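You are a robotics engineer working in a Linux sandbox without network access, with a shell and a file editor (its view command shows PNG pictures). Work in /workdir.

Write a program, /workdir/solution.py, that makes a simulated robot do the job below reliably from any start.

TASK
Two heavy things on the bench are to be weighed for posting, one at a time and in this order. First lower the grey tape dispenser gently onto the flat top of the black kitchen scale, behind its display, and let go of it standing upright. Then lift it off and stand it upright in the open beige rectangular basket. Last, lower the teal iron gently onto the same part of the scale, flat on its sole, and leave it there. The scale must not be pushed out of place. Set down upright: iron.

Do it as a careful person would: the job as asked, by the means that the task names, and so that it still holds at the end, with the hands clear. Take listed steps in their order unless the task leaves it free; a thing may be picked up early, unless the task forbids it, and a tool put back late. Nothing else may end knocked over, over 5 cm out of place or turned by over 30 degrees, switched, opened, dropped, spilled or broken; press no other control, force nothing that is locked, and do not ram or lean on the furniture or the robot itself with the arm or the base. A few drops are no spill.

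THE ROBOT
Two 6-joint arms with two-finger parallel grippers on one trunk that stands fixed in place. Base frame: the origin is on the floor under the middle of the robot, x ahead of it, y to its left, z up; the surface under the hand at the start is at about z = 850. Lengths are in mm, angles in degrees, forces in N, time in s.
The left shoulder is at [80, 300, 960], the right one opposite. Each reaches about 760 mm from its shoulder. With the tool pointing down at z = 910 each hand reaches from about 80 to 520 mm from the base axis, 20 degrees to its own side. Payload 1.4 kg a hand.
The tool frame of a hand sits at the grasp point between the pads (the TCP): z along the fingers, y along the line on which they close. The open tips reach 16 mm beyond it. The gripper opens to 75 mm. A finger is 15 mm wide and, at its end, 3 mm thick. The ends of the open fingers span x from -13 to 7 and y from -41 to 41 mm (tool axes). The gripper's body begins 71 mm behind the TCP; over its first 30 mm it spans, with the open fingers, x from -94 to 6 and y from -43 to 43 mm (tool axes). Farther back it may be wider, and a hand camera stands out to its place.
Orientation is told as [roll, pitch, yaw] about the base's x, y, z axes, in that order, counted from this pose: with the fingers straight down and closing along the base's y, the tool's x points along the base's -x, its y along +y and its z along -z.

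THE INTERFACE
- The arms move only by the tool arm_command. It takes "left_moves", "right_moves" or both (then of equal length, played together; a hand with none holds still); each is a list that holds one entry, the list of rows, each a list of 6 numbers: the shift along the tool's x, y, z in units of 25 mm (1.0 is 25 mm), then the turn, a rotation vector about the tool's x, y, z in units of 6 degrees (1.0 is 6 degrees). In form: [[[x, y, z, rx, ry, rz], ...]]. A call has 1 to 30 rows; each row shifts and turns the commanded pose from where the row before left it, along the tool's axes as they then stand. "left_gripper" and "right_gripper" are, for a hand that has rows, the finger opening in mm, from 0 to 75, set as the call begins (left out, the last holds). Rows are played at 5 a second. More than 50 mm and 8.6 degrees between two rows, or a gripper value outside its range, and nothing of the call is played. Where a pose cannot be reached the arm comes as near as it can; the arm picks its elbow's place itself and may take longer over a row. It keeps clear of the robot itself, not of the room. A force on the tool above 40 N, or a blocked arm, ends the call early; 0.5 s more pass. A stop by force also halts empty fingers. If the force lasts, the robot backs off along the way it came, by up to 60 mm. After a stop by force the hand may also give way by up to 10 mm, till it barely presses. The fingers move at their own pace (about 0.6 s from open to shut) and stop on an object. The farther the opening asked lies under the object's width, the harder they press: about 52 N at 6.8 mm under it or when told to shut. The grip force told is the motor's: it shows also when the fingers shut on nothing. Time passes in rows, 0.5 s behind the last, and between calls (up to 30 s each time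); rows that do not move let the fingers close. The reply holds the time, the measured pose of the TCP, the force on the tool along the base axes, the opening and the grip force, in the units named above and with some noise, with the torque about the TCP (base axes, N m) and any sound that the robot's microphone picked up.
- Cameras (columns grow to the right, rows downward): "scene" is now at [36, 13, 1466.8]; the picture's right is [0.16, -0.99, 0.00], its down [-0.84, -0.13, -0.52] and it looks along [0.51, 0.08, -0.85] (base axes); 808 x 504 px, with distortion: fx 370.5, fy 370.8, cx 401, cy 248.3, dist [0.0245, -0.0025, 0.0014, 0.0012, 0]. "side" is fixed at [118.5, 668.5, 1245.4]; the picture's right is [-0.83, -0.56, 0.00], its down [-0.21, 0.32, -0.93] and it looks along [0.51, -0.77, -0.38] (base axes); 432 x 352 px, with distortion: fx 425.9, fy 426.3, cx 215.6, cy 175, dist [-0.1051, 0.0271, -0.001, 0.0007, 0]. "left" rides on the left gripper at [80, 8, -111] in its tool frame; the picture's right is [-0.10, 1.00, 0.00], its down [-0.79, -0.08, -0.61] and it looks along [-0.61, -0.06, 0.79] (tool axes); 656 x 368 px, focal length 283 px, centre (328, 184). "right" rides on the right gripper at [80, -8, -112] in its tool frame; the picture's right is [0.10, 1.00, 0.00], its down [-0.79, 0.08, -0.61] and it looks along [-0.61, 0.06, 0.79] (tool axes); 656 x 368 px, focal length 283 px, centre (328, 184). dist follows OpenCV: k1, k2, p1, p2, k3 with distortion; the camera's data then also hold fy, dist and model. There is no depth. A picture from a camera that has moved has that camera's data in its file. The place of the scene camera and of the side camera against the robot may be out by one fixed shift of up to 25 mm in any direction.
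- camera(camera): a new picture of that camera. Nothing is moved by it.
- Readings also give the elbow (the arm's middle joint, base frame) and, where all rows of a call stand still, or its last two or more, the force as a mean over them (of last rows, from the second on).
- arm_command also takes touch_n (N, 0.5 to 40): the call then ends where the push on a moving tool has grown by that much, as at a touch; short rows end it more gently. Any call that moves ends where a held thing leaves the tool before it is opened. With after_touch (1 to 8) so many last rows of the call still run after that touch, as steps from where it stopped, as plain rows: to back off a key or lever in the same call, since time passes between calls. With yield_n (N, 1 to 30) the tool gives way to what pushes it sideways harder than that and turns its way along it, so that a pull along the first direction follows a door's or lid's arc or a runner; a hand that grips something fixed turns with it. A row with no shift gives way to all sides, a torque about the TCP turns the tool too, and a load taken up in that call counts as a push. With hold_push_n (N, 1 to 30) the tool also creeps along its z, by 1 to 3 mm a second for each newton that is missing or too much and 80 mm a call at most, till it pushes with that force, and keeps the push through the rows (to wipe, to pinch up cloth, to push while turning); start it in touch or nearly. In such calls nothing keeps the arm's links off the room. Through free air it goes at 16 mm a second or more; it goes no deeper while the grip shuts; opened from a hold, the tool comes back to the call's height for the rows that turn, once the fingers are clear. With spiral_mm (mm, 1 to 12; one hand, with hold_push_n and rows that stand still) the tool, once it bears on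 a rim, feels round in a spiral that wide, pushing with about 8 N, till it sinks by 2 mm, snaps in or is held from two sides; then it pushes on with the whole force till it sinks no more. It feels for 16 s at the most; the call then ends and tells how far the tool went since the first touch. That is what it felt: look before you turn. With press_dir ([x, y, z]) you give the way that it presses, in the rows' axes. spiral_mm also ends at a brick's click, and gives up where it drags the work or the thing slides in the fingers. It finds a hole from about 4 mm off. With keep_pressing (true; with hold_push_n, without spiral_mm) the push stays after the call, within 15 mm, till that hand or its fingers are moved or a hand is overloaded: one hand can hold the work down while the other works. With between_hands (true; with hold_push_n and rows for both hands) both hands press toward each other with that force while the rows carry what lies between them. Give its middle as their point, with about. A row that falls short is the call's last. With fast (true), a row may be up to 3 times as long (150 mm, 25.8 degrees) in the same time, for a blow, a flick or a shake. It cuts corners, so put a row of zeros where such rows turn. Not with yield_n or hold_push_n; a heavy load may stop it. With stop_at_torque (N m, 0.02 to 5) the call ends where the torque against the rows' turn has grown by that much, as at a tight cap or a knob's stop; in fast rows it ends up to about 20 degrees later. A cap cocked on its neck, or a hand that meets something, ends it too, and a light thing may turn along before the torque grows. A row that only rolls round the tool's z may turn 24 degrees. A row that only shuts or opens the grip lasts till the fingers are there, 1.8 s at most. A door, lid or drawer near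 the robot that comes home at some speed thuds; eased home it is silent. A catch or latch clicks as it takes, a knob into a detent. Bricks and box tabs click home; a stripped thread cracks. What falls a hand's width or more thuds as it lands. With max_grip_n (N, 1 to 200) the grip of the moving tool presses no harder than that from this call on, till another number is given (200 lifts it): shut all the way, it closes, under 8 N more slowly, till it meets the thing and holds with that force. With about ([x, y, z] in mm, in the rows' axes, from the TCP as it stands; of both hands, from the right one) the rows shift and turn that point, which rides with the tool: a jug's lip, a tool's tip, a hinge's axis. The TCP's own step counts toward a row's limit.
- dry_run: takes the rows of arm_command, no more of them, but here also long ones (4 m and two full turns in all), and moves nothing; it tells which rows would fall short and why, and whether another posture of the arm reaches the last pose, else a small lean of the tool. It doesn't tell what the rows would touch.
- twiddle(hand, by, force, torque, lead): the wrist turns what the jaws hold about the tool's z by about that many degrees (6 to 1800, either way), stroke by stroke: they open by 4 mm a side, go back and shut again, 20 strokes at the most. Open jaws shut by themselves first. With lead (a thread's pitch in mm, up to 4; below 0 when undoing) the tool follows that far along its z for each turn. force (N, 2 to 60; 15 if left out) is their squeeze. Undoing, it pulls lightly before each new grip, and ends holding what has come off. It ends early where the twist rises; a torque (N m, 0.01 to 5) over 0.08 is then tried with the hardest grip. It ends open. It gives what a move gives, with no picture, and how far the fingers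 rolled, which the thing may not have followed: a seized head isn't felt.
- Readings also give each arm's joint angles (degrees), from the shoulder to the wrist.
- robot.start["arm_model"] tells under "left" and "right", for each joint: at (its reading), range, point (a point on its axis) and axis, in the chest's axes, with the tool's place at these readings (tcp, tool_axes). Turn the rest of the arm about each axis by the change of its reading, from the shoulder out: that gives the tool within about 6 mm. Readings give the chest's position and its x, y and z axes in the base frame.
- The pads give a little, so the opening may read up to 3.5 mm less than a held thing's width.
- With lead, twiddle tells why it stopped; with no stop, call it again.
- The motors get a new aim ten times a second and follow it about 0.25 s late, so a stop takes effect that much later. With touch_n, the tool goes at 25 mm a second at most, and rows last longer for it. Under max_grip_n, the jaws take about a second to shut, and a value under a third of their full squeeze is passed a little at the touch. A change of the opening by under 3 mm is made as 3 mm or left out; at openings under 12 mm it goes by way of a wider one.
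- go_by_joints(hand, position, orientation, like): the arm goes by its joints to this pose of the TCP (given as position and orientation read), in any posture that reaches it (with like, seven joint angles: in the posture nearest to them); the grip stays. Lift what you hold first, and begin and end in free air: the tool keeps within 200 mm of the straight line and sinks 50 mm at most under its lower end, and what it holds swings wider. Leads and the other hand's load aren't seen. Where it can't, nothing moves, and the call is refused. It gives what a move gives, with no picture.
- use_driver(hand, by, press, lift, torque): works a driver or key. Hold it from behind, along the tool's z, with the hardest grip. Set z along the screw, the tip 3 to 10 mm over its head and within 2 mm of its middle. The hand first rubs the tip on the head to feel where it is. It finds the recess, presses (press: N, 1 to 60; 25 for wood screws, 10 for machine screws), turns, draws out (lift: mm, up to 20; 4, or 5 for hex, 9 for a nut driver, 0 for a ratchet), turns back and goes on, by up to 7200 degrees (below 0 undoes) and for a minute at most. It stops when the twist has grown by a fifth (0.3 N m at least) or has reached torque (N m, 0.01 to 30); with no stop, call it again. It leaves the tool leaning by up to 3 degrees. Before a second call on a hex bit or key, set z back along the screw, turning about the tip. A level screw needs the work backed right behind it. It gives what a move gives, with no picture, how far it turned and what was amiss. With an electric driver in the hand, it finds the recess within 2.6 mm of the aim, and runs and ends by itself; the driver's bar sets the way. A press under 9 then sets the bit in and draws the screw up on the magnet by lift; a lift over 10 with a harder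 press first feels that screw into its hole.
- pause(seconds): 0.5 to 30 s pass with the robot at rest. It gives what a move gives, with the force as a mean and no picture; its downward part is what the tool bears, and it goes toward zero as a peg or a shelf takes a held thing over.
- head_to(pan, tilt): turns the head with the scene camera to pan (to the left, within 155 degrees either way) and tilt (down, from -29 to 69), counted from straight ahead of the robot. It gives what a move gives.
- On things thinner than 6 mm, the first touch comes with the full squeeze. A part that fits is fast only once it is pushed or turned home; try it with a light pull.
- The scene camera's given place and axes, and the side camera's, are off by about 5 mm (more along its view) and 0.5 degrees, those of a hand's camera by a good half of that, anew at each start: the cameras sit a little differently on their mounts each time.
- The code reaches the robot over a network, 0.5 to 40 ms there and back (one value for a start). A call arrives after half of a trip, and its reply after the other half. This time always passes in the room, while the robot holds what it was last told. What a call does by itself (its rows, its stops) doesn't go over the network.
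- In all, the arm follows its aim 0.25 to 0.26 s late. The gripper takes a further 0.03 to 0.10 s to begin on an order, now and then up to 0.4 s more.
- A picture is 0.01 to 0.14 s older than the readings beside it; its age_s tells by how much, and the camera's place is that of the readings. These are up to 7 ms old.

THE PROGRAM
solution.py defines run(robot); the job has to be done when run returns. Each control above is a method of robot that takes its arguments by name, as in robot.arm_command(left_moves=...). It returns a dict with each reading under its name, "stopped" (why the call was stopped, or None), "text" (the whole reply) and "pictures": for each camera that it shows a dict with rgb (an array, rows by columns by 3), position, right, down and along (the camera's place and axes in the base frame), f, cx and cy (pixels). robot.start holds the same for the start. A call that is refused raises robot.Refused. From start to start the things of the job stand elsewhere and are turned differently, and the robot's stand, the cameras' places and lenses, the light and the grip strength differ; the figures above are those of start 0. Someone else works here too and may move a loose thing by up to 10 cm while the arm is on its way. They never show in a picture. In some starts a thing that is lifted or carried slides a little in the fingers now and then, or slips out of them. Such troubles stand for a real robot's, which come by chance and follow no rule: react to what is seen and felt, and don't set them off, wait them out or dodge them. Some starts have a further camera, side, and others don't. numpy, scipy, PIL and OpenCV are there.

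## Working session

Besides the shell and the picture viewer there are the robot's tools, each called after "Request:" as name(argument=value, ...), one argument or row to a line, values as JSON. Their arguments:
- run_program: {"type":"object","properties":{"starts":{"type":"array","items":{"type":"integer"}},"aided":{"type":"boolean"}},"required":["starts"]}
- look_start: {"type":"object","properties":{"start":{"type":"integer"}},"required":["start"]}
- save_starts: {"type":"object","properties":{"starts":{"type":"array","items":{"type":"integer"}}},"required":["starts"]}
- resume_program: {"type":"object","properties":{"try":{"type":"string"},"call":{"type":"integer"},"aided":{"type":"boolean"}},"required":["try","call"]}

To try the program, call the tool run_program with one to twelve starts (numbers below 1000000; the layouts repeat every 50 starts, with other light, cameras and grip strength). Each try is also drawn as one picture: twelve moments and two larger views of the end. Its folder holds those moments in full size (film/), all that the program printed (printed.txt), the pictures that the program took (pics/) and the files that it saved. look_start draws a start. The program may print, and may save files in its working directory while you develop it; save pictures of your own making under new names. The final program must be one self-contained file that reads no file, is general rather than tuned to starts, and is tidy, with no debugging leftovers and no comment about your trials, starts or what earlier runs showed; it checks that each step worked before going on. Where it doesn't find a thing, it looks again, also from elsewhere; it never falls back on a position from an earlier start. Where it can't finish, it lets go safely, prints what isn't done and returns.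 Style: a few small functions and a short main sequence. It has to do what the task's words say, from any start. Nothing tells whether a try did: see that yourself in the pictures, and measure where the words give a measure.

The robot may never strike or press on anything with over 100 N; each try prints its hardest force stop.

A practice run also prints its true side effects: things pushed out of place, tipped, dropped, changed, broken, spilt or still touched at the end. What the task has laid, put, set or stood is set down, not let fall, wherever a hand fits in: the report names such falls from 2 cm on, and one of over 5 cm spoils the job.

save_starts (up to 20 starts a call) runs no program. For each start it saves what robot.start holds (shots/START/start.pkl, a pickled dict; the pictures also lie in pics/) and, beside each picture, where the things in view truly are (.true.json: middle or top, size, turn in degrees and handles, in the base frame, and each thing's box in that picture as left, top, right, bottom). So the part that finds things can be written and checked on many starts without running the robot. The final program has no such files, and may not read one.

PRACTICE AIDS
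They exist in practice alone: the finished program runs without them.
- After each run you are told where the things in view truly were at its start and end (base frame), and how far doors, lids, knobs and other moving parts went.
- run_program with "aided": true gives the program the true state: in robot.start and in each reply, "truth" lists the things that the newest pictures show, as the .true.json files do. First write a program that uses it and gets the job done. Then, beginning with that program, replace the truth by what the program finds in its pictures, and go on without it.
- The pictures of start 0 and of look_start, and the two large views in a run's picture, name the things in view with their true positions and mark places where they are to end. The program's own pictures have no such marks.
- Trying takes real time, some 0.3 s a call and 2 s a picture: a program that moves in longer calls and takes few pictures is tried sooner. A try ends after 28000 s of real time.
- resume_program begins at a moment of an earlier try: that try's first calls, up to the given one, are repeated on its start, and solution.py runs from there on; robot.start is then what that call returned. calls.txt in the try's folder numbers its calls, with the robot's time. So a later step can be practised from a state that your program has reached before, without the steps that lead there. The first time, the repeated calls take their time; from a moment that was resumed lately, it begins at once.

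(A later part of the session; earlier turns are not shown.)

```bash
cd /workdir/src; cat geo.py shapes.py room.py
```

```text
import cv2
import numpy as np
from scipy import ndimage
from scipy.linalg import block_diag
from scipy.optimize import linprog
from scipy.spatial import ConvexHull
from scipy.spatial.transform import Rotation

inv = np.linalg.inv
DOWN = np.diag([-1.0, 1.0, -1.0, 1.0])


def shift(x=0.0, y=0.0, z=0.0):
    """Translation as a 4x4 pose; arrays give a stack of poses."""
    xyz = np.stack(np.broadcast_arrays(x, y, z), -1)
    T = np.tile(np.eye(4), xyz.shape[:-1] + (1, 1))
    T[..., :3, 3] = xyz
    return T


def turn(axis, degrees):
    """Rotation about 'x', 'y' or 'z' as a 4x4 pose; an array gives a stack of poses."""
    a = np.radians(degrees)
    i, j = {'x': (1, 2), 'y': (2, 0), 'z': (0, 1)}[axis]
    T = np.tile(np.eye(4), np.shape(a) + (1, 1))
    T[..., i, i] = T[..., j, j] = np.cos(a)
    T[..., j, i], T[..., i, j] = np.sin(a), -np.sin(a)
    return T


def frame(position, rotvec):
    T = shift(*position)
    T[:3, :3] = Rotation.from_rotvec(rotvec).as_matrix()
    return T


def rotvec(T):
    return Rotation.from_matrix(T[:3, :3]).as_rotvec()


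def standing(x, y, z, yaw):
    return shift(x, y, z) @ turn('z', yaw)


def yaw_of(T):
    return np.degrees(np.arctan2(T[..., 1, 0], T[..., 0, 0]))


def lean_of(T):
    return np.degrees(np.arccos(np.clip(T[..., 2, 2], -1, 1)))


def wrap(degrees, period=360):
    return (degrees + period / 2) % period - period / 2


def apply(T, points):
    return np.asarray(points, float) @ np.swapaxes(T[..., :3, :3], -1, -2) + T[..., None, :3, 3]


def gap(A, B):
    """Distance (mm) and angle (degrees) between two poses."""
    return np.linalg.norm(A[:3, 3] - B[:3, 3]), np.degrees(np.linalg.norm(rotvec(inv(A) @ B)))


def blend(A, B, share):
    T = A @ frame((0, 0, 0), share * rotvec(inv(A) @ B))
    T[:3, 3] = A[:3, 3] + share * (B[:3, 3] - A[:3, 3])
    return T


def offset(A, B):
    """The shift (mm) and the turn (rad) about its own place that take the pose B to A."""
    return np.r_[A[:3, 3] - B[:3, 3], rotvec(A @ inv(B))]


def displaced(T, change):
    return frame(T[:3, 3] + change[:3], change[3:]) @ shift(*-T[:3, 3]) @ T


def lever(A, B):
    """Turns a small shift and turn at the pose A into those at the pose B that rides with it."""
    matrix = np.eye(6)
    matrix[:3, 3:] = np.cross(np.eye(3), B[:3, 3] - A[:3, 3]).T
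    return matrix


def spread(mm, degrees):
    """Covariance of a pose."""
    return np.diag(np.r_[np.broadcast_to(mm, 3), np.radians(np.broadcast_to(degrees, 3))] ** 2)


def grid(*axes):
    return [a.ravel() for a in np.meshgrid(*axes, indexing='ij')]


# ---------------------------------------------------------------- arm geometry

BASES = {'left': np.array([60.0, 300.0, 960.0]), 'right': np.array([60.0, -300.0, 960.0])}
SHOULDER, UPPER_ARM, FOREARM, WRIST, HAND, HAND_OFFSET, ELBOW_BEND = 20.0, 264.0, 252.2, 74.0, 166.3, 44.0, 13.76
JOINT_LOW = np.array([-120, -88, 0, -88, -88, -118])
JOINT_HIGH = np.array([120, 118, 175, 88, 88, 118])


def link_frames(side, q):
    """Frames at the six joints and at the TCP."""
    steps = [shift(*BASES[side]) @ turn('z', q[0]), shift(SHOULDER) @ turn('y', q[1]),
             shift(z=UPPER_ARM) @ turn('y', q[2] - ELBOW_BEND), shift(z=FOREARM) @ turn('y', q[3] + ELBOW_BEND),
             shift(z=WRIST) @ turn('x', -q[4]), turn('z', q[5]), shift(HAND_OFFSET, 0, HAND)]
    frames = [steps[0]]
    for step in steps[1:]:
        frames.append(frames[-1] @ step)
    return frames


def jacobian(side, q):
    """TCP motion (mm, rad) per radian of each joint."""
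    frames = link_frames(side, q)
    axes = np.array([F[:3, i] for F, i in zip(frames, (2, 1, 1, 1, 0, 2))]) * [[1], [1], [1], [1], [-1], [1]]
    levers = frames[-1][:3, 3] - np.array([F[:3, 3] for F in frames[:6]])
    return np.hstack([np.cross(axes, levers), axes]).T


def tool_at(side, q):
    return link_frames(side, q)[-1]


def joints_for(side, T):
    """Joint angles for a TCP pose (or a stack of them), and the mm of stretch that the arm has left."""
    x, y, z = (T[..., :3, i] for i in range(3))
    w = T[..., :3, 3] - HAND * z - HAND_OFFSET * x - BASES[side]
    azimuth = np.arctan2(w[..., 1], w[..., 0])
    c, s = np.cos(azimuth), np.sin(azimuth)
    pitch = np.arctan2(z[..., 0] * c + z[..., 1] * s, z[..., 2]) % (2 * np.pi)
    out = np.hypot(w[..., 0], w[..., 1]) - SHOULDER - WRIST * np.sin(pitch)
    up = w[..., 2] - WRIST * np.cos(pitch)
    span = np.hypot(out, up)
    elbow = np.arccos(np.clip((span ** 2 - UPPER_ARM ** 2 - FOREARM ** 2) / (2 * UPPER_ARM * FOREARM), -1, 1))
    shoulder = np.arctan2(out, up) - np.arctan2(FOREARM * np.sin(elbow), UPPER_ARM + FOREARM * np.cos(elbow))
    elbow = elbow + np.radians(ELBOW_BEND)
    swing = np.arcsin(np.clip(z[..., 1] * c - z[..., 0] * s, -1, 1))
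    across = np.stack([-np.cos(pitch) * c, -np.cos(pitch) * s, np.sin(pitch)], -1)
    roll = np.arctan2((y * across).sum(-1), -(x * across).sum(-1))
    q = np.stack([azimuth, shoulder, elbow, pitch - shoulder - elbow, swing, roll], -1)
    return np.degrees(q), UPPER_ARM + FOREARM - span


def ease(side, T):
    """How far a TCP pose is inside the arm's reach: the least of spare stretch (mm) and spare joint travel (degrees)."""
    q, stretch = joints_for(side, T)
    return np.minimum(stretch, np.minimum(q - JOINT_LOW, JOINT_HIGH - q).min(-1))


def reachable(side, T):
    """T, or else the pose at its place that leans outward just enough for the arm to reach it."""
    if ease(side, T) >= 0:
        return T
    x, y, _ = T[:3, 3] - BASES[side]
    axis = np.array([0, 0, 0, y, -x, 0]) / np.hypot(x, y)
    options = np.array([displaced(T, lean * axis) for lean in np.radians(np.arange(0, 35, .5))])
    return options[np.minimum(ease(side, options), 0).argmax()]
from geo import *
# ---------------------------------------------------------------- shapes of the things


class Part:
    """A convex piece of one colour."""

    def __init__(self, colour, points):
        points = np.array(points, float)
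        hull = ConvexHull(points)
        self.colour = colour
        self.points = points[hull.vertices]
        self.planes = np.unique(hull.equations.round(5), axis=0)


def box(xs, ys, zs):
    return [(x, y, z) for x in xs for y in ys for z in zs]


def slab(profile, ys):
    return [(x, y, z) for x, z in profile for y in ys]


def disc(x, z, radius, corners):
    a = np.arange(corners) * 2 * np.pi / corners
    return list(zip(x + radius * np.cos(a), z + radius * np.sin(a)))


def rounded(half_x, half_y, radius, zs):
    return [(sx * (half_x - radius + radius * np.cos(a)), sy * (half_y - radius + radius * np.sin(a)), z)
            for sx in (1, -1) for sy in (1, -1) for a in np.linspace(0, np.pi / 2, 5) for z in zs]


def ball(centre, radius):
    k = np.arange(60) + 0.5
    z = 1 - k / 30
    ring = np.sqrt(1 - z * z)
    return list(np.array(centre) + radius * np.c_[ring * np.cos(k * 2.4), ring * np.sin(k * 2.4), z])


def dispenser_parts():
    """Origin under its middle, x toward the end with the roll."""
    cheek = ([(-74, 1), (-74, 52), (-63, 52), (-49, 33), (-49, 1)], [(-74, 1), (-74, 31), (28, 31), (28, 1)],
             [(-14, 1), (-14, 31), (28, 47), (44, 47), (74, 25), (74, 1)])
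    grey = [slab(piece, ys) for piece in cheek for ys in ((20, 28.4), (-28.4, -20))]
    grey += [box((-74, 74), (-28, 28), (1, 14)), box((-74, -58), (-20, 20), (1, 55)), box((66, 74), (-28, 28), (1, 20))]
    tape = [slab(disc(28, 38, 34, 20), (-9.8, 9.8)), slab([(-68, 56), (-68, 55.5), (23, 71.5), (23, 71)], (-9.8, 9.8))]
    return ([Part('grey', p) for p in grey] + [Part('tape', p) for p in tape]
            + [Part('black', slab(disc(28, 38, 16.3, 12), (-23.3, 23.3)))])


def iron_parts():
    """Origin under its middle, x toward the heel."""
    skirt = [(-143, 1, 11), (-110, 16, 11), (-70, 30, 11), (-20, 42, 11), (40, 52, 11), (90, 57, 11), (139, 58, 11)]
    back = [(-125, 2, 46), (-105, 5, 60), (-67, 9, 74), (-20, 17, 76), (40, 33, 70), (90, 36, 69), (139, 45, 62)]
    handle = [(-80, 0, 50), (-59, 0, 116), (-40, 0, 129), (87, 0, 129), (120, 0, 108), (127, 0, 50)]
    knobs = [(15, 0, 20, (74, 82)), (-39, 8, 5.5, (138, 148.5)), (-39, -8, 5.5, (138, 148.5))]
    return ([Part('teal', [(x, s * y, z) for x, y, z in skirt + back for s in (1, -1)])]
            + [Part('handle', ball(a, 16) + ball(b, 16)) for a, b in zip(handle, handle[1:])]
            + [Part('deep', [(*p, z) for p in disc(x, y, r, 14) for z in zs]) for x, y, r, zs in knobs])


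def finger_parts(opening):
    """Both fingers and the rail that they run on, in tool axes."""
    h = opening / 2
    finger = [(7, h, 16), (-11, h, 12), (7, h + 3, 16), (-11, h + 3, 12), (7, h, -71), (-50, h, -71), (-50, h + 23, -71),
              (7, h + 23, -71), (7, h + 23, -60)]
    return [Part('finger', np.array(finger) * [1, s, 1]) for s in (1, -1)] + [Part('finger', box((-94, 8), (-45, 45), (-101, -69)))]


def fingertip_parts(opening):
    h = opening / 2
    tip = [(4.9, h, 16), (4.9, h + 2.7, 16), (-6.6, h, 15), (7, h + 6.6, -14), (-30.8, h, -14), (7, h, -14), (-42.8, h, -44), (7, h, -44)]
    return [Part('finger', np.array(tip) * [1, s, 1]) for s in (1, -1)]


SHAPES = {'scale': [Part('plate', rounded(110, 85, 18.8, (15.5, 18))), Part('display', box((-98.4, -73.6), (-31.4, 31.4), (17, 18.8)))],
          'iron': iron_parts(), 'dispenser': dispenser_parts(), 'basket': [Part('beige', rounded(100, 85, 10, (0, 70)))]}
from shapes import *
# ---------------------------------------------------------------- clearances

BENCH, PAN, PAN_MIDDLE, FLOOR, RIM = 850.0, 18.0, 18.0, 6.0, 70.0
BASKET_INSIDE = np.array([94.0, 79.0])
WEIGHTS = {'dispenser': (6.1, (0, 0, 22)), 'iron': (12.6, (15, 0, 50))}


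def along_lines(lines, spacing):
    """Points along polylines and along their mirror images in y."""
    points = np.concatenate([np.linspace(a, b, int(np.linalg.norm(np.subtract(a, b)) / spacing) + 2)
                             for line in lines for a, b in zip(line, line[1:])])
    return np.vstack([points, points * [1, -1, 1]])


OPEN_FINGERS = along_lines([[(7, 37, -71), (7, 37, 16), (7, 41, 16), (7, 60, -60)], [(-11, 39, 12), (-50, 60, -71)]], 7)
GRIPPER_BODY = along_lines([[(7, 0, -71), (7, 45, -71), (-94, 45, -71), (-94, 0, -71)], [(-94, 45, -71), (-80, 45, -170), (7, 45, -140)],
                            [(7, 25, -100), (97, 29, -98), (111, 29, -116), (78, 29, -142)], [(97, 0, -98), (111, 0, -116)]], 22)
HAND_POINTS = np.vstack([OPEN_FINGERS, GRIPPER_BODY])
FOOTPRINTS = {'dispenser': along_lines([[(-75, 0, 0), (-75, 29, 0), (75, 29, 0), (75, 0, 0)]], 7),
              'iron': along_lines([[(-143, 0, 0), (-70, 30, 0), (40, 52, 0), (142, 58, 0), (142, 0, 0)]], 7)}
SOLIDS = {'dispenser': [Part('', box((-75, 75), (-29, 29), (0, 72)))],
          'scale': [Part('', box((-110, 110), (-85, 85), (-20, PAN)))],
          'display': [Part('', box((-110, -73), (-66, 33), (0, 40)))],
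          'basket': [Part('', box((s * 94, s * 100), (-85, 85), (-20, RIM))) for s in (1, -1)]
          + [Part('', box((-100, 100), (s * 79, s * 85), (-20, RIM))) for s in (1, -1)],
          'iron': [SHAPES['iron'][0], Part('', box((-5, 35), (-20, 20), (74, 82))), Part('', box((-46, -33), (-14, 14), (138, 149))),
                   Part('', box((-55, 103), (-16, 16), (113, 145))),
                   Part('', slab([(-96, 50), (-64, 50), (-40, 113), (-40, 145), (-72, 126)], (-16, 16))),
                   Part('', slab([(111, 50), (143, 50), (136, 116), (95, 145), (87, 113)], (-16, 16)))]}


def clearance(points, places):
    """The least distance (mm) of each set of points from the things at `places`."""
    least = np.full(points.shape[:-2], 100.0)
    for name, T in places.items():
        local = apply(inv(T), points)
        for part in SOLIDS[name]:
            near = ((local > part.points.min(0) - 50) & (local < part.points.max(0) + 50)).all(-1)
            distance = np.full(near.shape, 100.0)
            distance[near] = (local[near] @ part.planes[:, :3].T + part.planes[:, 3]).max(1)
            least = np.minimum(least, distance.min(-1))
    return least


def support_at(T, places):
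    """'scale' or 'basket' if the place of T is over one of them, else None."""
    over = [name for name in ('scale', 'basket') if name in places and (np.abs((inv(places[name]) @ T)[:2, 3]) < (100, 85)).all()]
    return over[0] if over else None


def stands_on(support, name, places):
    return support_at(places[name], places) == support and lean_of(places[name]) < 7


def place_of(support, places):
    return places[support] if support else np.eye(4)


def ground(name, T, places):
    """The height over the bench of what lies under each point of a thing's footprint."""
    heights = np.zeros(len(FOOTPRINTS[name]))
    for support, half, height in (('scale', (110, 85), PAN), ('basket', (101, 86), RIM), ('basket', BASKET_INSIDE - 1, FLOOR)):
        if support in places:
            heights[(np.abs(apply(inv(places[support]) @ T, FOOTPRINTS[name])[:, :2]) < half).all(1)] = height
    return heights


def in_basket(T, places):
    return support_at(T, places) == 'basket' and T[2, 3] < BENCH + FLOOR + 20


def resting(name, T, places):
    """The pose that a thing sinks to from T: level, or leaning if it is partly on the scale or on the basket's rim."""
    inside = in_basket(T, places)
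    T = standing(T[0, 3], T[1, 3], BENCH, yaw_of(T))
    if name not in FOOTPRINTS:
        return T
    heights = np.array([FLOOR]) if inside else ground(name, T, places)
    if np.ptp(heights) == 0:
        return T @ shift(z=heights[0])
    points = np.c_[np.ones(len(heights)), FOOTPRINTS[name][:, :2]]
    z, pitch, roll = linprog((1, WEIGHTS[name][1][0], 0), -points, -heights, bounds=(None, None)).x
    return T @ shift(z=z) @ turn('y', -np.degrees(np.arctan(pitch))) @ turn('x', np.degrees(np.arctan(roll)))


def without(places, *names):
    return {name: T for name, T in places.items() if name not in names}


def peril(spare, scale):
    """About 1 at a limit, falling toward 0 with room to spare."""
    return np.exp(np.minimum(-spare / scale, 3)) * np.maximum(1, -spare / scale - 2)


def hand_risk(side, T, places, on_scale=False):
    """Risk of an open hand at each of the poses T, from the end of the arm's reach and from things near it."""
    risk = np.array(peril(ease(side, T) + 2, 3))
    near = risk < 3
    body, fingers = apply(T[near], GRIPPER_BODY), apply(T[near], OPEN_FINGERS)
    risk[near] += (peril(np.minimum(clearance(body, places), body[..., 2].min(-1) - BENCH), 4)
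                   + peril(clearance(fingers, without(places, 'scale') if on_scale else places) + 2, 4))
    return risk
```

```bash
cd /workdir/src; cat plan.py see.py
```

```text
from room import *
# ---------------------------------------------------------------- planning


def dispenser_grips():
    """Tool poses in the dispenser's frame, and their risks: the shallower a grip, the less it forgives a slide."""
    cutter_side = [(2, 22, tilt, .02) for tilt in range(-30, 41, 10)] + [(8, 25, 47, .03), (16, 31, 53, .07), (26, 38, 58, .16)]
    roll_side = ([(10, 23, tilt, .02) for tilt in range(-30, 41, 10)]
                 + [(16, 27, 47, .03), (22, 32, 53, .07), (30, 38, 57, .14), (34, 43, 60, .26), (34, 67, 66, .5)])
    x, z, tilt, risk, flip = np.array([(*g, 0) for g in cutter_side] + [(*g, 180) for g in roll_side]).T
    return shift(x, 0, z) @ turn('z', flip) @ turn('y', -tilt) @ DOWN, risk


def iron_grips():
    """Tool poses round the handle, right over the iron's weight and a little past the handle's axis."""
    roll, pitch, flip = grid(np.arange(-49, 50, 7), np.arange(-48, 49, 8), [0, 180])
    G = shift(14, 0, 129) @ turn('x', roll) @ turn('y', pitch) @ turn('z', flip) @ DOWN @ shift(x=6, z=6)
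    own = np.minimum(clearance(apply(G, GRIPPER_BODY), {'iron': np.eye(4)}), clearance(apply(G, OPEN_FINGERS), {'iron': np.eye(4)}))
    return G, peril(own, 4) + .1 * (roll / 45) ** 2 + .05 * (pitch / 45) ** 2


LOW_CARRY, HIGH_CARRY = 44, RIM + 16
GRIPS = {'dispenser': dispenser_grips(), 'iron': iron_grips()}


def scale_spots(name, places):
    """Poses on the middle of the pan, clear of the display and of the other things."""
    spots = places['scale'] @ standing(PAN_MIDDLE, 0, PAN, np.arange(0, 360, 5))
    others = dict(without(places, name, 'scale'), display=places['scale'])
    lengthwise = (inv(places['scale']) @ spots)[:, 0, 0] ** 2
    return spots, peril(clearance(apply(spots @ shift(z=12), FOOTPRINTS[name]), others), 4) + .3 * lengthwise * (name == 'iron')


def basket_spots(name, places):
    """Poses on the basket's floor, clear of its walls; a thing that has fallen in is set down again where it stands."""
    if stands_on('basket', name, places):
        return places[name][None], np.zeros(1)
    x, y, yaw = grid(np.arange(-16, 17, 4), np.arange(-42, 43, 6), np.arange(0, 360, 6))
    spots = standing(x, y, FLOOR, yaw)
    spare = (BASKET_INSIDE - np.abs(apply(spots, FOOTPRINTS[name])[..., :2])).min((1, 2))
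    return places['basket'] @ spots[spare > 2], peril(spare[spare > 2] + 1, 4)


def bench_spots(name, places):
    """Poses near the present one, turned any way, no nearer to the bench's edge than it or the scale."""
    T = places[name]
    x, y, yaw = grid([0, 35, 70], [-30, 0, 30], np.arange(0, 360, 10))
    spots = standing(T[0, 3] + x, T[1, 3] + y, BENCH, yaw)
    feet = apply(spots @ shift(z=9), FOOTPRINTS[name])
    edge = min(apply(T, FOOTPRINTS[name])[:, 0].min(), places['scale'][0, 3] - 150)
    return spots, peril(clearance(feet, without(places, name)), 8) + peril(feet[..., 0].min(1) - edge + 12, 4) + np.hypot(x, y) / 5000


SPOTS = {'scale': scale_spots, 'basket': basket_spots, None: bench_spots}


def lifted(side, T, height, leans=(0,)):
    """The tool poses T raised by `height`, with the fingers lifted by the least of `leans` that brings them well into reach."""
    options = np.array([shift(z=height + .7 * lean) @ T @ turn('y', -lean) for lean in leans])
    best = np.minimum(ease(side, options), 5).argmax(0)
    return np.take_along_axis(options, best[None, ..., None, None], 0)[0]


def spot_risks(side, name, grips, spots, places, support):
    """Risk of each grip (rows) at each spot (columns), also just above it."""
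    T = spots @ grips[:, None]
    above = lifted(side, T, BENCH + LOW_CARRY - spots[:, 2, 3])
    if support == 'basket':
        above = lifted(side, T, BENCH + HIGH_CARRY - spots[:, 2, 3], (0, 4, 8))
    return hand_risk(side, T, without(places, name), support == 'scale') + peril(ease(side, above) + 2, 3)


def between(A, B, share):
    """Upright poses on the way from A to B."""
    place = A[:3, 3] + np.array(share)[..., None] * (B[..., :3, 3] - A[:3, 3])
    return standing(*place.T, yaw_of(A) + share * wrap(yaw_of(B) - yaw_of(A)))


def best_route(side, name, places, stops):
    """Total risk, and the grip and the spot for the first leg, of the safest way through `stops` with a new grip at each."""
    grips, grip_risk = GRIPS[name]
    arrive = None
    for support, spots, spot_risk in reversed(stops):
        risks = spot_risks(side, name, grips, spots, places, support)
        onward = 0 if arrive is None else (risks + arrive.min(1, keepdims=True)).min(0)
        arrive = risks + spot_risk + onward + grip_risk[:, None]
    total = arrive + spot_risks(side, name, grips, places[name][None], places, support_at(places[name], places))
    total += np.abs(wrap(yaw_of(spots) - yaw_of(places[name]))) / 3000
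    for share in (.25, .5, .75):
        total += peril(ease(side, shift(z=30) @ between(places[name], spots, share) @ grips[:, None]) + 6, 3)
    g, s = np.unravel_index(total.argmin(), total.shape)
    return total[g, s], grips[g], spots[s]


def standoff(side, T, back, places):
    """A pose about `back` mm behind T, looking at it, that the arm reaches with room to spare."""
    lean, swing, nearer = grid(np.arange(-32, 41, 8), [0, -15, 15, -30, 30] if back > 100 else [0], [0, .15, .3])
    poses = shift(*T[:3, 3]) @ turn('z', swing) @ shift(*-T[:3, 3]) @ T @ turn('y', -lean) @ shift(z=back * (nearer - 1))
    points = apply(poses, HAND_POINTS)
    room = np.minimum(clearance(points, places), points[..., 2].min(-1) - BENCH)
    return poses[np.argmin(peril(ease(side, poses), 3) + peril(room, 9) + (abs(lean) + 2 * abs(swing)) / 250 + nearer / 2)]


def carry_way(side, name, grip, begin, end, places):
    """Tool poses that take a thing from over `begin` to over `end`: upright, and no higher than what it has to pass."""
    level = between(begin, end, np.linspace(0, 1, 13))
    level[:, 2, 3] = BENCH
    heights = np.arange(LOW_CARRY, 240, 4)
    room = clearance(apply(shift(z=heights)[:, None] @ level, np.vstack([FOOTPRINTS[name], apply(grip, HAND_POINTS)])), places)
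    ends = [LOW_CARRY if np.isin(ground(name, T, places), (0, PAN)).all() else HIGH_CARRY for T in (begin, end)]
    margin = min(12, *(room[np.searchsorted(heights, z), i] - 3 for z, i in zip(ends, (0, -1))))
    z = heights[(room > margin).argmax(0)] + 4
    z[[0, -1]] = ends
    return lifted(side, shift(z=ndimage.maximum_filter1d(z, 3)) @ level @ grip, 0, range(0, 15, 2))


def drawn_in(side, T):
    """The tool pose T, moved toward the shoulder as far as the arm needs to reach it."""
    x, y, _ = T[:3, 3] - BASES[side]
    return shift(*np.array([x, y]) / np.hypot(x, y) * np.clip(joints_for(side, T)[1] - 4, -30, 0)) @ T


def basket_entry(side, grip, spot):
    """Tool poses that dip the near end of the dispenser into the basket first, and then the far end.

    The farther the basket, the steeper the dip; one that is just out of reach is drawn along a little by the near end."""
    far = np.sign(grip[0, 2])

    def dipped(height, ahead, pitch):
        return spot @ shift(far * (ahead - 75), 0, RIM - FLOOR + height) @ turn('y', -far * pitch) @ shift(far * 75) @ grip
    steep = next((pitch for pitch in range(10, 26, 2) if ease(side, dipped(12, 10, pitch)) > 4), 26)
    pull = drawn_in(side, spot @ grip) @ inv(spot @ grip)
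    return [dipped(12, 10, steep), dipped(-10, 10, steep), pull @ dipped(-13, 0, .9 * steep), pull @ dipped(-30, -1, steep - 7 - (steep - 10) / 2)]
from plan import *
# ---------------------------------------------------------------- seeing

# log(red/green), log(green/blue) and log brightness against those of the bench top; then their spreads
COLOURS = {'wood': (0, 0, 0, .04, .09, .45), 'shade': (.05, .1, -.8, .07, .2, .4),
           'beige': (-.09, -.13, -.05, .035, .075, .4), 'tape': (-.2, -.11, .1, .045, .09, .4), 'olive': (-.15, .12, -.15, .04, .11, .4),
           'grey': (-.28, -.52, -.2, .06, .09, .33), 'black': (-.24, -.48, -1.35, .11, .22, .33),
           'white': (-.27, -.5, .5, .06, .08, .25), 'teal': (-.65, -.5, 0, .14, .08, .4),
           'deep': (-1.6, -.55, -.7, .35, .12, .5), 'yellow': (-.12, .95, 0, .08, .35, .4), 'pink': (.35, -.8, .3, .15, .15, .4)}


def colour_chances(log, close_up, woods):
    """For each colour of a part, a map of the chance that a pixel shows it; `woods` gathers this camera's views of the bench's colour."""
    hue = np.dstack([log[..., 0] - log[..., 1], log[..., 1] - log[..., 2], log.mean(2)])
    wood = (np.abs(hue[..., 0] - .33) < .17) & (np.abs(hue[..., 1] - .65) < .33) & (hue[..., 2] > 3.9)
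    woods.append(np.median(hue[wood], 0) if wood.mean() > .03 else np.float32([.28, .5, 4.7]))
    hue -= np.r_[np.median(woods, 0)[:2], woods[-1][2]]
    like = {name: (1 + (((hue - np.float32(c[:3])) / np.float32(c[3:])) ** 2).sum(2) / 6) ** -4.5 / float(np.prod(c[3:])) ** .5
            for name, c in COLOURS.items()}
    total = sum(like.values())
    p = {name: value / total for name, value in like.items()}
    return dict(p, display=p['white'] + p['grey'] + p['teal'], grey=p['grey'] + p['white'] + .8 * close_up * p['black'],
                handle=p['grey'] + p['white'], beige=p['beige'] + p['tape'], tape=p['tape'] + p['olive'], plate=p['black'] + close_up * p['grey'], finger=1 / (1 + np.exp(5 * (hue[..., 2] + .75))))


class View:
    """An undistorted picture with its camera's pose; `hidden` marks pixels that tell nothing."""

    def __init__(self, picture, woods=None):
        self.focal = np.array([picture['f'], picture.get('fy', picture['f'])], float)
        self.centre = np.array([picture['cx'], picture['cy']], float)
        self.rgb = np.ascontiguousarray(picture['rgb'])
        if 'dist' in picture:
            matrix = np.vstack([np.c_[np.diag(self.focal), self.centre], [0, 0, 1]])
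            self.rgb = cv2.undistort(self.rgb, matrix, np.array(picture['dist'], float))
        axes = np.array([picture['right'], picture['down'], picture['along']]).T
        self.told = self.pose = frame(picture['position'], Rotation.from_matrix(axes).as_rotvec())
        self.log = np.log(cv2.GaussianBlur(self.rgb.astype(np.float32), (0, 0), 0.7) + 6)
        self.chance = colour_chances(self.log, 'dist' not in picture, [] if woods is None else woods)
        self.hidden = np.zeros(self.rgb.shape[:2], np.uint8)

    def pixels(self, camera_points):
        return camera_points[..., :2] / np.maximum(camera_points[..., 2:], 1) * self.focal + self.centre

    def project(self, points):
        return self.pixels(apply(inv(self.pose), points))

    def rays(self, pixels):
        return np.c_[(pixels - self.centre) / self.focal, np.ones(len(pixels))]

    def hide(self, parts, T, margin):
        for part in parts:
            points = apply(inv(self.pose) @ T, part.points)
            if points[:, 2].max() > 8:
                hull = cv2.convexHull(self.pixels(points).clip(-9999, 9999).astype(np.int32))
                cv2.fillConvexPoly(self.hidden, hull, 1)
                cv2.polylines(self.hidden, [hull], True, 1, 2 * margin)


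def sample(image, pixels, outside=0):
    u, v = (pixels[..., i].astype(np.float32) for i in (0, 1))
    return cv2.remap(image, u, v, cv2.INTER_LINEAR, borderValue=outside)


def first_hits(view, parts, T, pixels):
    """Index of the part that each pixel shows, -1 for none."""
    camera = inv(T) @ view.pose
    rays = view.rays(pixels) @ camera[:3, :3].T
    depth, index = np.full(len(rays), np.inf), np.full(len(rays), -1)
    for i, part in enumerate(parts):
        slope = rays @ part.planes[:, :3].T
        t = -(part.planes @ camera[:, 3]) / np.where(slope == 0, 1e-9, slope)
        enter, leave = np.where(slope < 0, t, 0).max(1), np.where(slope >= 0, t, np.inf).min(1)
        hit = (enter < leave) & (enter > 0) & (enter < depth)
        depth[hit], index[hit] = enter[hit], i
    return index


def outline(view, parts, T):
    """Points (camera frame) where a colour of the thing ends, their normals in the picture, and that colour."""
    points, normals, owner = [np.zeros((0, 3))], [np.zeros((0, 2))], [np.zeros(0, int)]
    for i, part in enumerate(parts):
        corners = apply(inv(view.pose) @ T, part.points)
        if corners[:, 2].min() < 8:
            continue
        a = corners[cv2.convexHull(view.pixels(corners).astype(np.float32), returnPoints=False)[:, 0]]
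        b = np.roll(a, -1, 0)
        side = view.pixels(b) - view.pixels(a)
        length = np.linalg.norm(side, axis=1) + 1e-9
        ends = np.r_[0, np.cumsum(length)]
        along = np.arange(1.2, ends[-1], 2.5)
        k = np.searchsorted(ends, along) - 1
        t = ((along - ends[k]) / length[k])[:, None]
        t = t * a[k, 2:] / (t * a[k, 2:] + (1 - t) * b[k, 2:])
        points.append(a[k] * (1 - t) + b[k] * t)
        normals.append((side / length[:, None])[k, ::-1] * [1, -1])
        owner.append(np.full(len(k), i))
    points, normals, owner = map(np.concatenate, (points, normals, owner))
    pixels = view.pixels(points)
    keep = ((pixels > 3) & (pixels < np.array(view.hidden.shape[::-1]) - 4)).all(1)
    keep[keep] = view.hidden[tuple(pixels[keep, ::-1].round().astype(int).T)] == 0
    points, normals, owner, pixels = points[keep], normals[keep], owner[keep], pixels[keep]
    colours = np.array([part.colour for part in parts] + [''])
    keep = first_hits(view, parts, T, pixels - .5 * normals) == owner
    keep &= colours[first_hits(view, parts, T, pixels + .8 * normals)] != colours[owner]
    return points[keep], normals[keep], colours[owner[keep]]


def seek_edges(view, points, normals, colours, reach):
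    """For each outline point the offset (pixels) to the place where its colour is seen to end, and a weight."""
    steps = np.arange(-2.5 * reach - 3, 2.5 * reach + 3.01, .5)
    pixels = view.pixels(points)[:, None] + steps[:, None] * normals[:, None]
    profile = np.zeros(pixels.shape[:2], np.float32)
    for colour in set(colours):
        profile[colours == colour] = sample(view.chance[colour], pixels[colours == colour])
    taps = np.arange(-4, 5) if reach < 3 else np.arange(-6, 7)
    kernel = -np.sign(taps) * (1 - np.abs(taps) / (taps[-1] + 1.5))
    kernel /= kernel.clip(0).sum()
    drop = ndimage.correlate1d(profile, kernel, axis=1, mode='nearest').clip(0)
    inside = ndimage.correlate1d(profile, kernel.clip(0), axis=1, mode='nearest')
    change = np.linalg.norm(ndimage.correlate1d(sample(view.log, pixels), kernel, axis=1, mode='nearest'), axis=2)
    like = np.maximum(drop, .8 * inside * change / (change + .25)) ** 4
    if reach < 2:
        contrast = np.linalg.norm(np.gradient(sample(view.rgb.astype(np.float32), pixels), axis=1), axis=2)
        like = np.sqrt(like * like.max(1, keepdims=True)) * (contrast / (contrast.max(1, keepdims=True) + 2)) ** 4
    like = like * (sample(view.hidden, pixels, 1) == 0) * np.exp(-.5 * (steps / reach) ** 2)
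    peak = like * (np.abs(steps - steps[like.argmax(1), None]) < 2.1)
    return (peak * steps).sum(1) / (peak.sum(1) + 1e-9), like.max(1) / (like.max(1) + .03)


def fit(view, parts, T, doubt, start=None):
    """Move the pose T, whose covariance is `doubt`, till the outline lies on the seen edges.

    Returns the pose, its covariance, the share of the outline that matches, and the number of outline points."""
    change = np.zeros(6) if start is None else offset(start, T)
    reach = None
    while True:
        found = displaced(T, change)
        points, normals, colours = outline(view, parts, found)
        if len(points) < 12:
            return found, doubt, 0.0, len(points)
        scaled = normals * view.focal / points[:, 2:]
        push = np.c_[scaled, -(scaled * points[:, :2]).sum(1) / points[:, 2]] @ view.pose[:3, :3].T
        J = np.c_[push, np.cross(apply(view.pose, points) - found[:3, 3], push)]
        reach = np.clip(1.5 * np.sqrt((J @ doubt * J).sum(1).mean()), 3, 20 if start is None else 6) if reach is None else .7 * reach
        offsets, weights = seek_edges(view, points, normals, colours, max(reach, 1.5))
        step = np.zeros(6)
        for _ in range(6):
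            w = weights / (1 + ((offsets - J @ step) / (.6 * max(reach, 1.5))) ** 2) / (1.5 * max(reach, 2)) ** 2
            left = inv(J.T @ (J * w[:, None]) + inv(doubt))
            step = left @ (J.T @ (w * offsets) - inv(doubt) @ change)
        change = change + step
        if reach < 1.2:
            return displaced(T, change), left, float(np.mean(weights * (np.abs(offsets - J @ step) < 1.5))), len(points)


def slide(view, parts, T, radius, stiff_height=1e4):
    """Slide the thing over its level by up to `radius` mm to where its colours fit best.

    Returns that pose, and the pixels that speak for it less those against it as a share of its area."""
    corners = apply(T, np.concatenate([part.points for part in parts]))
    middle = corners.mean(0)
    depth = apply(inv(view.pose), [middle])[0, 2]
    size = np.array(view.hidden.shape[::-1])
    low, high = (f(view.project(corners), 0).clip(-size // 4, size + size // 4) for f in (np.min, np.max))
    if depth < 30 or (high - low).min() < 4:
        return T, 0.0
    stride = max(1.0, np.sqrt((high - low).prod()) / 36)
    low, high = low - 4 * stride, high + 4 * stride
    extra = int(min(radius * view.focal[0] / depth, size[1]) / stride)
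    cells = np.mgrid[-extra:(high - low)[1] // stride + 1 + extra, -extra:(high - low)[0] // stride + 1 + extra]
    pixels = low + stride * np.dstack(cells[::-1])
    inner = pixels[extra:pixels.shape[0] - extra, extra:pixels.shape[1] - extra]
    colours = np.array([part.colour for part in parts] + [''])
    shown = colours[first_hits(view, parts, T, inner.reshape(-1, 2))].reshape(inner.shape[:2])
    chance = {colour: sample(view.chance[colour], pixels) for colour in set(colours) - {'', 'handle'}}
    own, clear = np.minimum(sum(chance.values()), 1), sample(view.hidden, pixels, 1) == 0
    votes = sum(cv2.matchTemplate((p + 1.2 * own - 1) * clear, np.float32(shown == colour), cv2.TM_CCORR)
                for colour, p in chance.items())
    around = ndimage.binary_dilation(shown != '', iterations=4) & (shown == '')
    votes -= cv2.matchTemplate(1.5 * own * clear, np.float32(around), cv2.TM_CCORR)
    offset = (np.array(np.unravel_index(votes.argmax(), votes.shape))[::-1] - extra) * stride
    ray = view.pose[:3, :3] @ view.rays(view.project([middle]) + offset)[0]
    weighted = ray * [1, 1, stiff_height]
    moved = view.pose[:3, 3] + ray * (weighted @ (middle - view.pose[:3, 3])) / (weighted @ ray) - middle
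    area = np.float32(np.isin(shown, list(chance)))
    seen = cv2.matchTemplate(np.float32(clear), area, cv2.TM_CCORR).ravel()[votes.argmax()]
    return shift(*moved) @ T, float(votes.max() / max(1, seen, area.sum() / 2))


def likely_places(view, parts, count=4):
    """Places over the bench where the thing's two main colours gather."""
    xs, ys = np.arange(250, 930, 6.0), np.arange(-650, 500, 6.0)
    x, y = grid(xs, ys)
    pixels = view.project(np.c_[x, y, np.full(len(x), BENCH + 30)]).reshape(len(xs), len(ys), 2)
    amount = 1
    for colour in list(dict.fromkeys(part.colour for part in parts if part.colour != 'handle'))[:2]:
        chance = ndimage.grey_opening(sample(view.chance[colour], pixels) * (sample(view.hidden, pixels, 1) == 0), 2)
        amount = amount * (ndimage.gaussian_filter(chance, 5) - ndimage.gaussian_filter(chance, 16)).clip(0)
    peaks = np.flatnonzero(amount == ndimage.maximum_filter(amount, 15))
    return [(x[k], y[k]) for k in peaks[np.argsort(-amount.ravel()[peaks])][:count]]


def rate(view, parts, T, doubt):
    """Fit a thing near T; returns the pose, and a score from its outline and its colours."""
    T, _, matched, count = fit(view, parts, T, doubt)
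    return T, (slide(view, parts, T, 0)[1] + matched) * min(1, count / 60)


def rest_doubt(T):
    """Covariance of a pose at rest that is only roughly known."""
    return spread((5, 5, 3), (3, 3, 8)) if lean_of(T) > 2 else spread((5, 5, .1), (.1, .1, 8))


def search(view, name, places):
    """Look for a thing all over the bench; returns the pose that fits best."""
    parts, results = SHAPES[name], []
    spots = likely_places(view, parts)
    for heading in range(0, 360, 40):
        guesses = [standing(x, y, BENCH + 6, heading + more) for x, y in spots for more in (0, 10, 20, 30)]
        T, _ = max((slide(view, parts, T, 50) for T in guesses), key=lambda found: found[1])
        for height in (0, RIM) if support_at(T, places) == 'basket' else (0,):
            rest = slide(view, parts, resting(name, shift(z=height) @ T, places), 25 + height / 2)[0]
            results.append(rate(view, parts, rest, rest_doubt(rest)))
    return max(results, key=lambda found: found[1])[0]
```

```bash
cd /workdir/src; cat track.py arm.py
```

```text
from see import *
# ---------------------------------------------------------------- keeping track

JOINT_DOUBT = np.diag(np.radians([.6, .9, .5, 1.2, 1.0, 2.0]) ** 2)
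JOINT_PLAY = np.diag(np.radians([.12, .2, .2, .5, .5, .7]) ** 2)
ERROR_DOUBTS = {'scene camera': spread(13, .6), 'left camera': spread((1.6, 2, 3), .3), 'right camera': spread((1.6, 2, 3), .3),
                'left': JOINT_DOUBT, 'right': JOINT_DOUBT}


class Tracker:
    """A Kalman filter over the poses of the things, the errors of the cameras' mounts and those of the arms' joints."""

    def __init__(self):
        self.places = {}
        self.errors = {key: np.zeros(6) for key in ERROR_DOUBTS}
        self.slots = {key: slice(6 * i, 6 * i + 6) for i, key in enumerate([*ERROR_DOUBTS, *SHAPES])}
        self.doubt = block_diag(*ERROR_DOUBTS.values(), np.zeros((6 * len(SHAPES),) * 2))

    def loosen(self, key, doubt):
        self.doubt[self.slots[key], self.slots[key]] += doubt

    def put(self, name, T, doubt):
        self.places[name] = T
        self.doubt[self.slots[name]] = self.doubt[:, self.slots[name]] = 0
        self.loosen(name, doubt)

    def true_tool(self, side, q):
        return tool_at(side, q + np.degrees(self.errors[side]))

    def correct(self, view):
        """Give the view the pose that its camera is believed to have."""
        view.pose = view.told @ frame(*np.split(self.errors[view.camera + ' camera'], 2))
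        if view.camera in BASES:
            view.pose = self.true_tool(view.camera, view.joints) @ inv(tool_at(view.camera, view.joints)) @ view.pose

    def mask(self, view, name, place):
        """Hide what is in front of a thing at that place: the robot, and the nearer parts of the other things."""
        self.correct(view)
        view.hidden = view.robot_mask.copy()

        def distance(T, part):
            return np.linalg.norm(apply(T, part.points).mean(0) - view.pose[:3, 3])
        own = np.inf if name == 'scale' else distance(place, SOLIDS[name][0])
        for other, T in without(self.places, name, 'scale').items():
            view.hide([p for p in (SOLIDS if other == 'basket' else SHAPES)[other] if distance(T, p) < own], T, 3)

    def sensitivity(self, view, T, name):
        """How the seen pose T of a thing (or of the fingers, with no name) depends on the filter's state."""
        H = np.zeros((6, len(self.doubt)))
        H[:, self.slots[view.camera + ' camera']] = -lever(view.pose, T) @ block_diag(view.pose[:3, :3], view.pose[:3, :3])
        if name:
            H[:, self.slots[name]] = np.eye(6)
        if name and view.camera in BASES:
            H[:, self.slots[view.camera]] = -lever(tool_at(view.camera, view.joints), T) @ jacobian(view.camera, view.joints)
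        return H

    def weigh(self, view, parts, T, name):
        """Fit a thing near its believed pose T and, if it is there, learn from that.

        Returns the share of its outline that matches: 0 if it is not there, None if too little of it is in view."""
        H = self.sensitivity(view, T, name)
        ray = np.r_[T[:3, 3] - view.pose[:3, 3], 0, 0, 0]
        doubt = H @ self.doubt @ H.T + spread(.003 * np.linalg.norm(ray) + .4, .6) + np.outer(ray, ray) * .007 ** 2
        starts = [None] + ([slide(view, parts, T, 45, 1)[0]] if np.trace(doubt[:3, :3]) > 12 ** 2 else [])
        found, left, matched, count = max((fit(view, parts, T, doubt, start) for start in starts), key=lambda result: result[2])
        change = offset(found, T)
        self.debug = (name, matched, count, change, change @ inv(doubt) @ change, found)  # DEBUG
        if count < 25:
            return None
        if matched < .25 or change @ inv(doubt) @ change > 30:
            return 0.0
        gain = self.doubt @ H.T @ inv(doubt)
        self.doubt -= gain @ (doubt - left) @ gain.T
        for key in self.errors:
            self.errors[key] += gain[self.slots[key]] @ change
        for key in self.places:
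            self.places[key] = displaced(self.places[key], gain[self.slots[key]] @ change)
        return matched

    def observe(self, view, name):
        self.mask(view, name, self.places[name])
        return self.weigh(view, SHAPES[name], self.places[name], name)

    def observe_fingers(self, view, opening):
        """The fingertips' place in the picture tells how the hand's camera sits."""
        self.correct(view)
        view.hidden = np.zeros_like(view.robot_mask)
        view.hidden[205:] = 1
        return self.weigh(view, fingertip_parts(opening), self.true_tool(view.camera, view.joints), None)

    def observe_held(self, view, name, grip):
        """How a thing sits in the hand, which it may have slid down in since it had the pose `grip` in the thing's frame."""
        self.correct(view)
        view.hidden = view.robot_mask.copy()
        tool = self.true_tool(view.camera, view.joints)
        ride = lever(tool, tool @ inv(grip))
        fits = [fit(view, SHAPES[name], shift(z=-drop) @ tool @ inv(grip), ride @ spread(3.5, 3) @ ride.T) for drop in range(0, 37, 9)]
        scores = [matched * (count > 25) - .01 * i for i, (_, _, matched, count) in enumerate(fits)]
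        T = fits[np.argmax(scores)][0] if max(scores) > .2 else tool @ inv(grip)
        self.debug = (name, max(scores), fits[np.argmax(scores)][3], offset(T, tool @ inv(grip)), np.argmax(scores), T)  # DEBUG
        self.put(name, T, 0)
        return inv(T) @ tool

    def rivals(self, name, T):
        """Poses that are easily mistaken for T: further along the thing's length, or on and off an edge that is near."""
        along = [resting(name, T @ shift(x), self.places) for x in (-90, -60, -30, 30, 60, 90)]
        around = [resting(name, shift(10 * np.cos(a), 10 * np.sin(a)) @ T, self.places) for a in np.arange(8) * np.pi / 4]
        around += [resting(name, shift(z=z) @ T, self.places) for z in (-RIM, RIM)]
        return along + [S for S in around if gap(S, T)[1] > 5]

    def review(self, view, name, guesses, unsure):
        """Change over to one of the guesses if it fits clearly better than the believed pose. Returns the best score."""
        rated = []
        for T in [self.places[name], *guesses]:
            self.mask(view, name, T)
            rated.append(rate(view, SHAPES[name], T, rest_doubt(T) + unsure))
        (held, least), (T, score) = rated[0], max(rated, key=lambda found: found[1])
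        changed = score > max(least + .12, .45) and max(np.array(gap(T, held)) / (10, 5)) > 1
        self.reviewed = (name, round(least, 2), round(score, 2), changed, np.round(gap(T, held)))  # DEBUG
        if changed:
            self.put(name, T, 9 * rest_doubt(T))
        return score

    def find(self, view, name):
        """Look for a thing in a scene picture, near its last place and everywhere else; returns whether it was found."""
        known = name in self.places
        if known:
            self.loosen(name, spread((4, 4, 0), (0, 0, 3)))
            if name not in FOOTPRINTS and (self.observe(view, name) or 0) > .33:
                return True
        self.correct(view)
        view.hidden = view.robot_mask.copy()
        T, before = search(view, name, self.places), dict(self.places)
        if not known:
            self.put(name, T, 36 * rest_doubt(T))
        guesses = [T, *self.rivals(name, T), *self.rivals(name, self.places[name])] if name in FOOTPRINTS else [T]
        if self.review(view, name, guesses, spread((3, 3, .5), 0)) < .6:
            self.places.clear()
            self.places.update(before)
            return False
        self.observe(view, name)
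        self.loosen(name, spread((9, 9, 0), (0, 0, 4)) * (name == 'basket'))
        return True
from track import *
# ---------------------------------------------------------------- moving an arm

STIFFNESS = np.array([80, 80, 80, 10, 10, 10]) * 1000.0
FRICTION, FRICTION_PER_MM = np.array([.2, .1, .27, .42, .35, .3]), np.array([0, .0015, .0004, 0, 0, 0])
AIM_LOW = np.maximum(JOINT_LOW, [-999, -999, ELBOW_BEND + 6, -999, -999, -999])
NO_LOAD = np.zeros(4)


class Trouble(Exception):
    """A step did not work; the message says how."""


def tool_reading(reply, side):
    angles = Rotation.from_euler('xyz', reply[side + '_orientation'], degrees=True)
    return frame(reply[side + '_position'], angles.as_rotvec()) @ DOWN


def paced(poses, step):
    """The poses for each row of each call that goes through `poses`, starting and ending softly, by about `step` mm a row."""
    gaps = np.array([gap(A, B) for A, B in zip(poses, poses[1:])])
    marks = np.r_[0, np.cumsum((gaps / (step, 1 + step / 7)).max(1) + 1e-6)]
    calls = int(marks[-1] / 17) + 1
    time = np.linspace(0, 1, int(1.4 * marks[-1] / calls) + 6)[1:]
    shares = np.r_[time - np.sin(2 * np.pi * time) / (2 * np.pi), 1]
    indices = np.interp((np.arange(calls)[:, None] + shares) * marks[-1] / calls, marks, np.arange(len(poses))) - 1e-9
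    return [[blend(poses[int(i)], poses[int(i) + 1], i % 1) for i in call] for call in indices]


class Arm:
    """An arm with soft joints. Its rows lead the wanted pose by what load and friction will take away."""

    def __init__(self, robot, side, tracker):
        self.robot, self.side, self.tracker = robot, side, tracker
        self.read(robot.start)
        self.aim = tool_at(side, self.joints)
        self.mount = inv(self.aim) @ View(robot.start['pictures'][side]).told
        self.load, self.grip, self.woods = NO_LOAD, None, []

    def read(self, reply):
        self.joints = joints_for(self.side, tool_reading(reply, self.side))[0]
        self.opening, self.posture = reply[self.side + '_width'], list(reply[self.side + '_joint angles'])
        return reply['stopped']

    @property
    def holding(self):
        return self.grip is not None and self.opening > 10

    @property
    def pose(self):
        """Where the tool is believed to be."""
        return self.tracker.true_tool(self.side, self.joints)

    def sag(self, q, load):
        """Degrees that each joint gives under a load: a weight (N) and its moment arm times that weight (tool axes)."""
        moment = np.cross(tool_at(self.side, q)[:3, :3] @ load[1:], (0, 0, 1))
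        return np.degrees(jacobian(self.side, q).T @ np.r_[0, 0, load[0], moment] / STIFFNESS)

    def command(self, aims, **options):
        """The rows are short, but sent as `fast`: otherwise the sag of a stretched, loaded arm is taken for a blockage."""
        rows = []
        for aim in aims:
            origin, pieces = self.aim, int(max(np.array(gap(self.aim, aim)) / (49, 8.4))) + 1
            for piece in range(1, pieces + 1):
                step = inv(self.aim) @ blend(origin, aim, piece / pieces)
                rows.append(np.r_[step[:3, 3] / 25, np.degrees(rotvec(step)) / 6].tolist())
                self.aim = self.aim @ step
        for first in range(0, len(rows), 30):
            stopped = self.read(self.robot.arm_command(**{self.side + '_moves': [rows[first:first + 30]]}, fast=True, **options))
            if stopped:
                self.load = self.load * (self.holding and 'left the tool' not in stopped)
                self.go_by_joints(tool_at(self.side, self.joints + self.sag(self.joints, self.load)), like=self.posture)
                raise Trouble(stopped)

    def follow(self, poses, load):
        """One row for each wanted pose, while the load changes over to `load`."""
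        last = self.joints
        lead = joints_for(self.side, self.aim)[0] - last - self.sag(last, self.load)
        aims = []
        for share, T in zip(np.arange(1, len(poses) + 1) / len(poses), poses):
            q = joints_for(self.side, reachable(self.side, T))[0] - np.degrees(self.tracker.errors[self.side])
            friction = FRICTION + FRICTION_PER_MM * np.hypot(*(T[:2, 3] - BASES[self.side][:2]))
            lead = np.clip(lead + 3 * (q - last), np.minimum(lead, -friction), np.maximum(lead, friction))
            aims.append(q + lead + self.sag(q, self.load + share * (load - self.load)))
            last = q
        self.load = load
        self.command([tool_at(self.side, np.clip(aim, AIM_LOW, JOINT_HIGH)) for aim in aims])

    def move(self, *poses, step):
        for call in paced([self.pose, *poses], step):
            self.follow(call, self.load)

    def reach(self, *poses, step):
        """Move, and make up for what the arm falls behind."""
        self.move(*poses, step=step)
        for _ in range(2):
            if max(np.array(gap(self.pose, poses[-1])) / (1.5, 1)) > 1:
                self.move(poses[-1], step=step)

    def bear(self, load, rows):
        """Take up a load, or hand it over to a support, without moving."""
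        self.follow([self.pose] * rows, load)

    def relax(self):
        """Stop pushing on whatever the tool touches."""
        self.load = NO_LOAD
        self.command([blend(self.aim, tool_at(self.side, self.joints), share) for share in (.3, .7, 1)])

    def fingers(self, opening):
        self.command([self.aim] * 3, **{self.side + '_gripper': opening})

    def travel(self, T):
        """Take the empty hand to T by its joints, in an arc over the things on the bench."""
        begin, end = joints_for(self.side, self.pose)[0], joints_for(self.side, T)[0]
        shares = np.linspace(0, 1, 13)[1:, None]
        ways = [np.array([tool_at(self.side, q) for q in begin + shares * (end - begin) - np.sin(np.pi * shares).clip(0) ** .7 * [0, lift, 0, 0, 0, 0]])
                for lift in (0, 8, 16, 24, 32)]
        room = [min(45, clearance(apply(way[:-1], HAND_POINTS), self.tracker.places).min()) for way in ways]
        self.move(*ways[int(np.argmax(room))], step=40)

    def go_by_joints(self, T, **options):
        """Also makes sure of the commanded pose, which the rows only change."""
        angles = Rotation.from_matrix((T @ DOWN)[:3, :3]).as_euler('xyz', degrees=True)
        self.aim = T
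        self.read(self.robot.go_by_joints(hand=self.side, position=T[:3, 3].tolist(), orientation=angles.tolist(), **options))

    def look(self):
        """A picture from the hand's camera, with the fingers masked."""
        view = View(self.robot.camera(camera=self.side)['pictures'][self.side], self.woods)
        self.joints = view.joints = joints_for(self.side, view.told @ inv(self.mount))[0]
        view.camera = self.side
        view.hide(finger_parts(self.opening), view.told @ inv(self.mount), 8)
        view.robot_mask = view.hidden.copy()
        self.tracker.loosen(self.side, JOINT_PLAY)
        return view

    def parts(self):
        """The arm's shape in the base frame."""
        frames = link_frames(self.side, self.joints)
        links = [ball(A[:3, 3], 55) + ball(B[:3, 3], 48) for A, B in zip(frames[1:4], frames[2:5])]
        hand = np.vstack([apply(self.pose, GRIPPER_BODY), ball(frames[4][:3, 3], 45)])
        return [Part('', points) for points in links + [hand] + [apply(self.pose, part.points) for part in finger_parts(self.opening)]]
```

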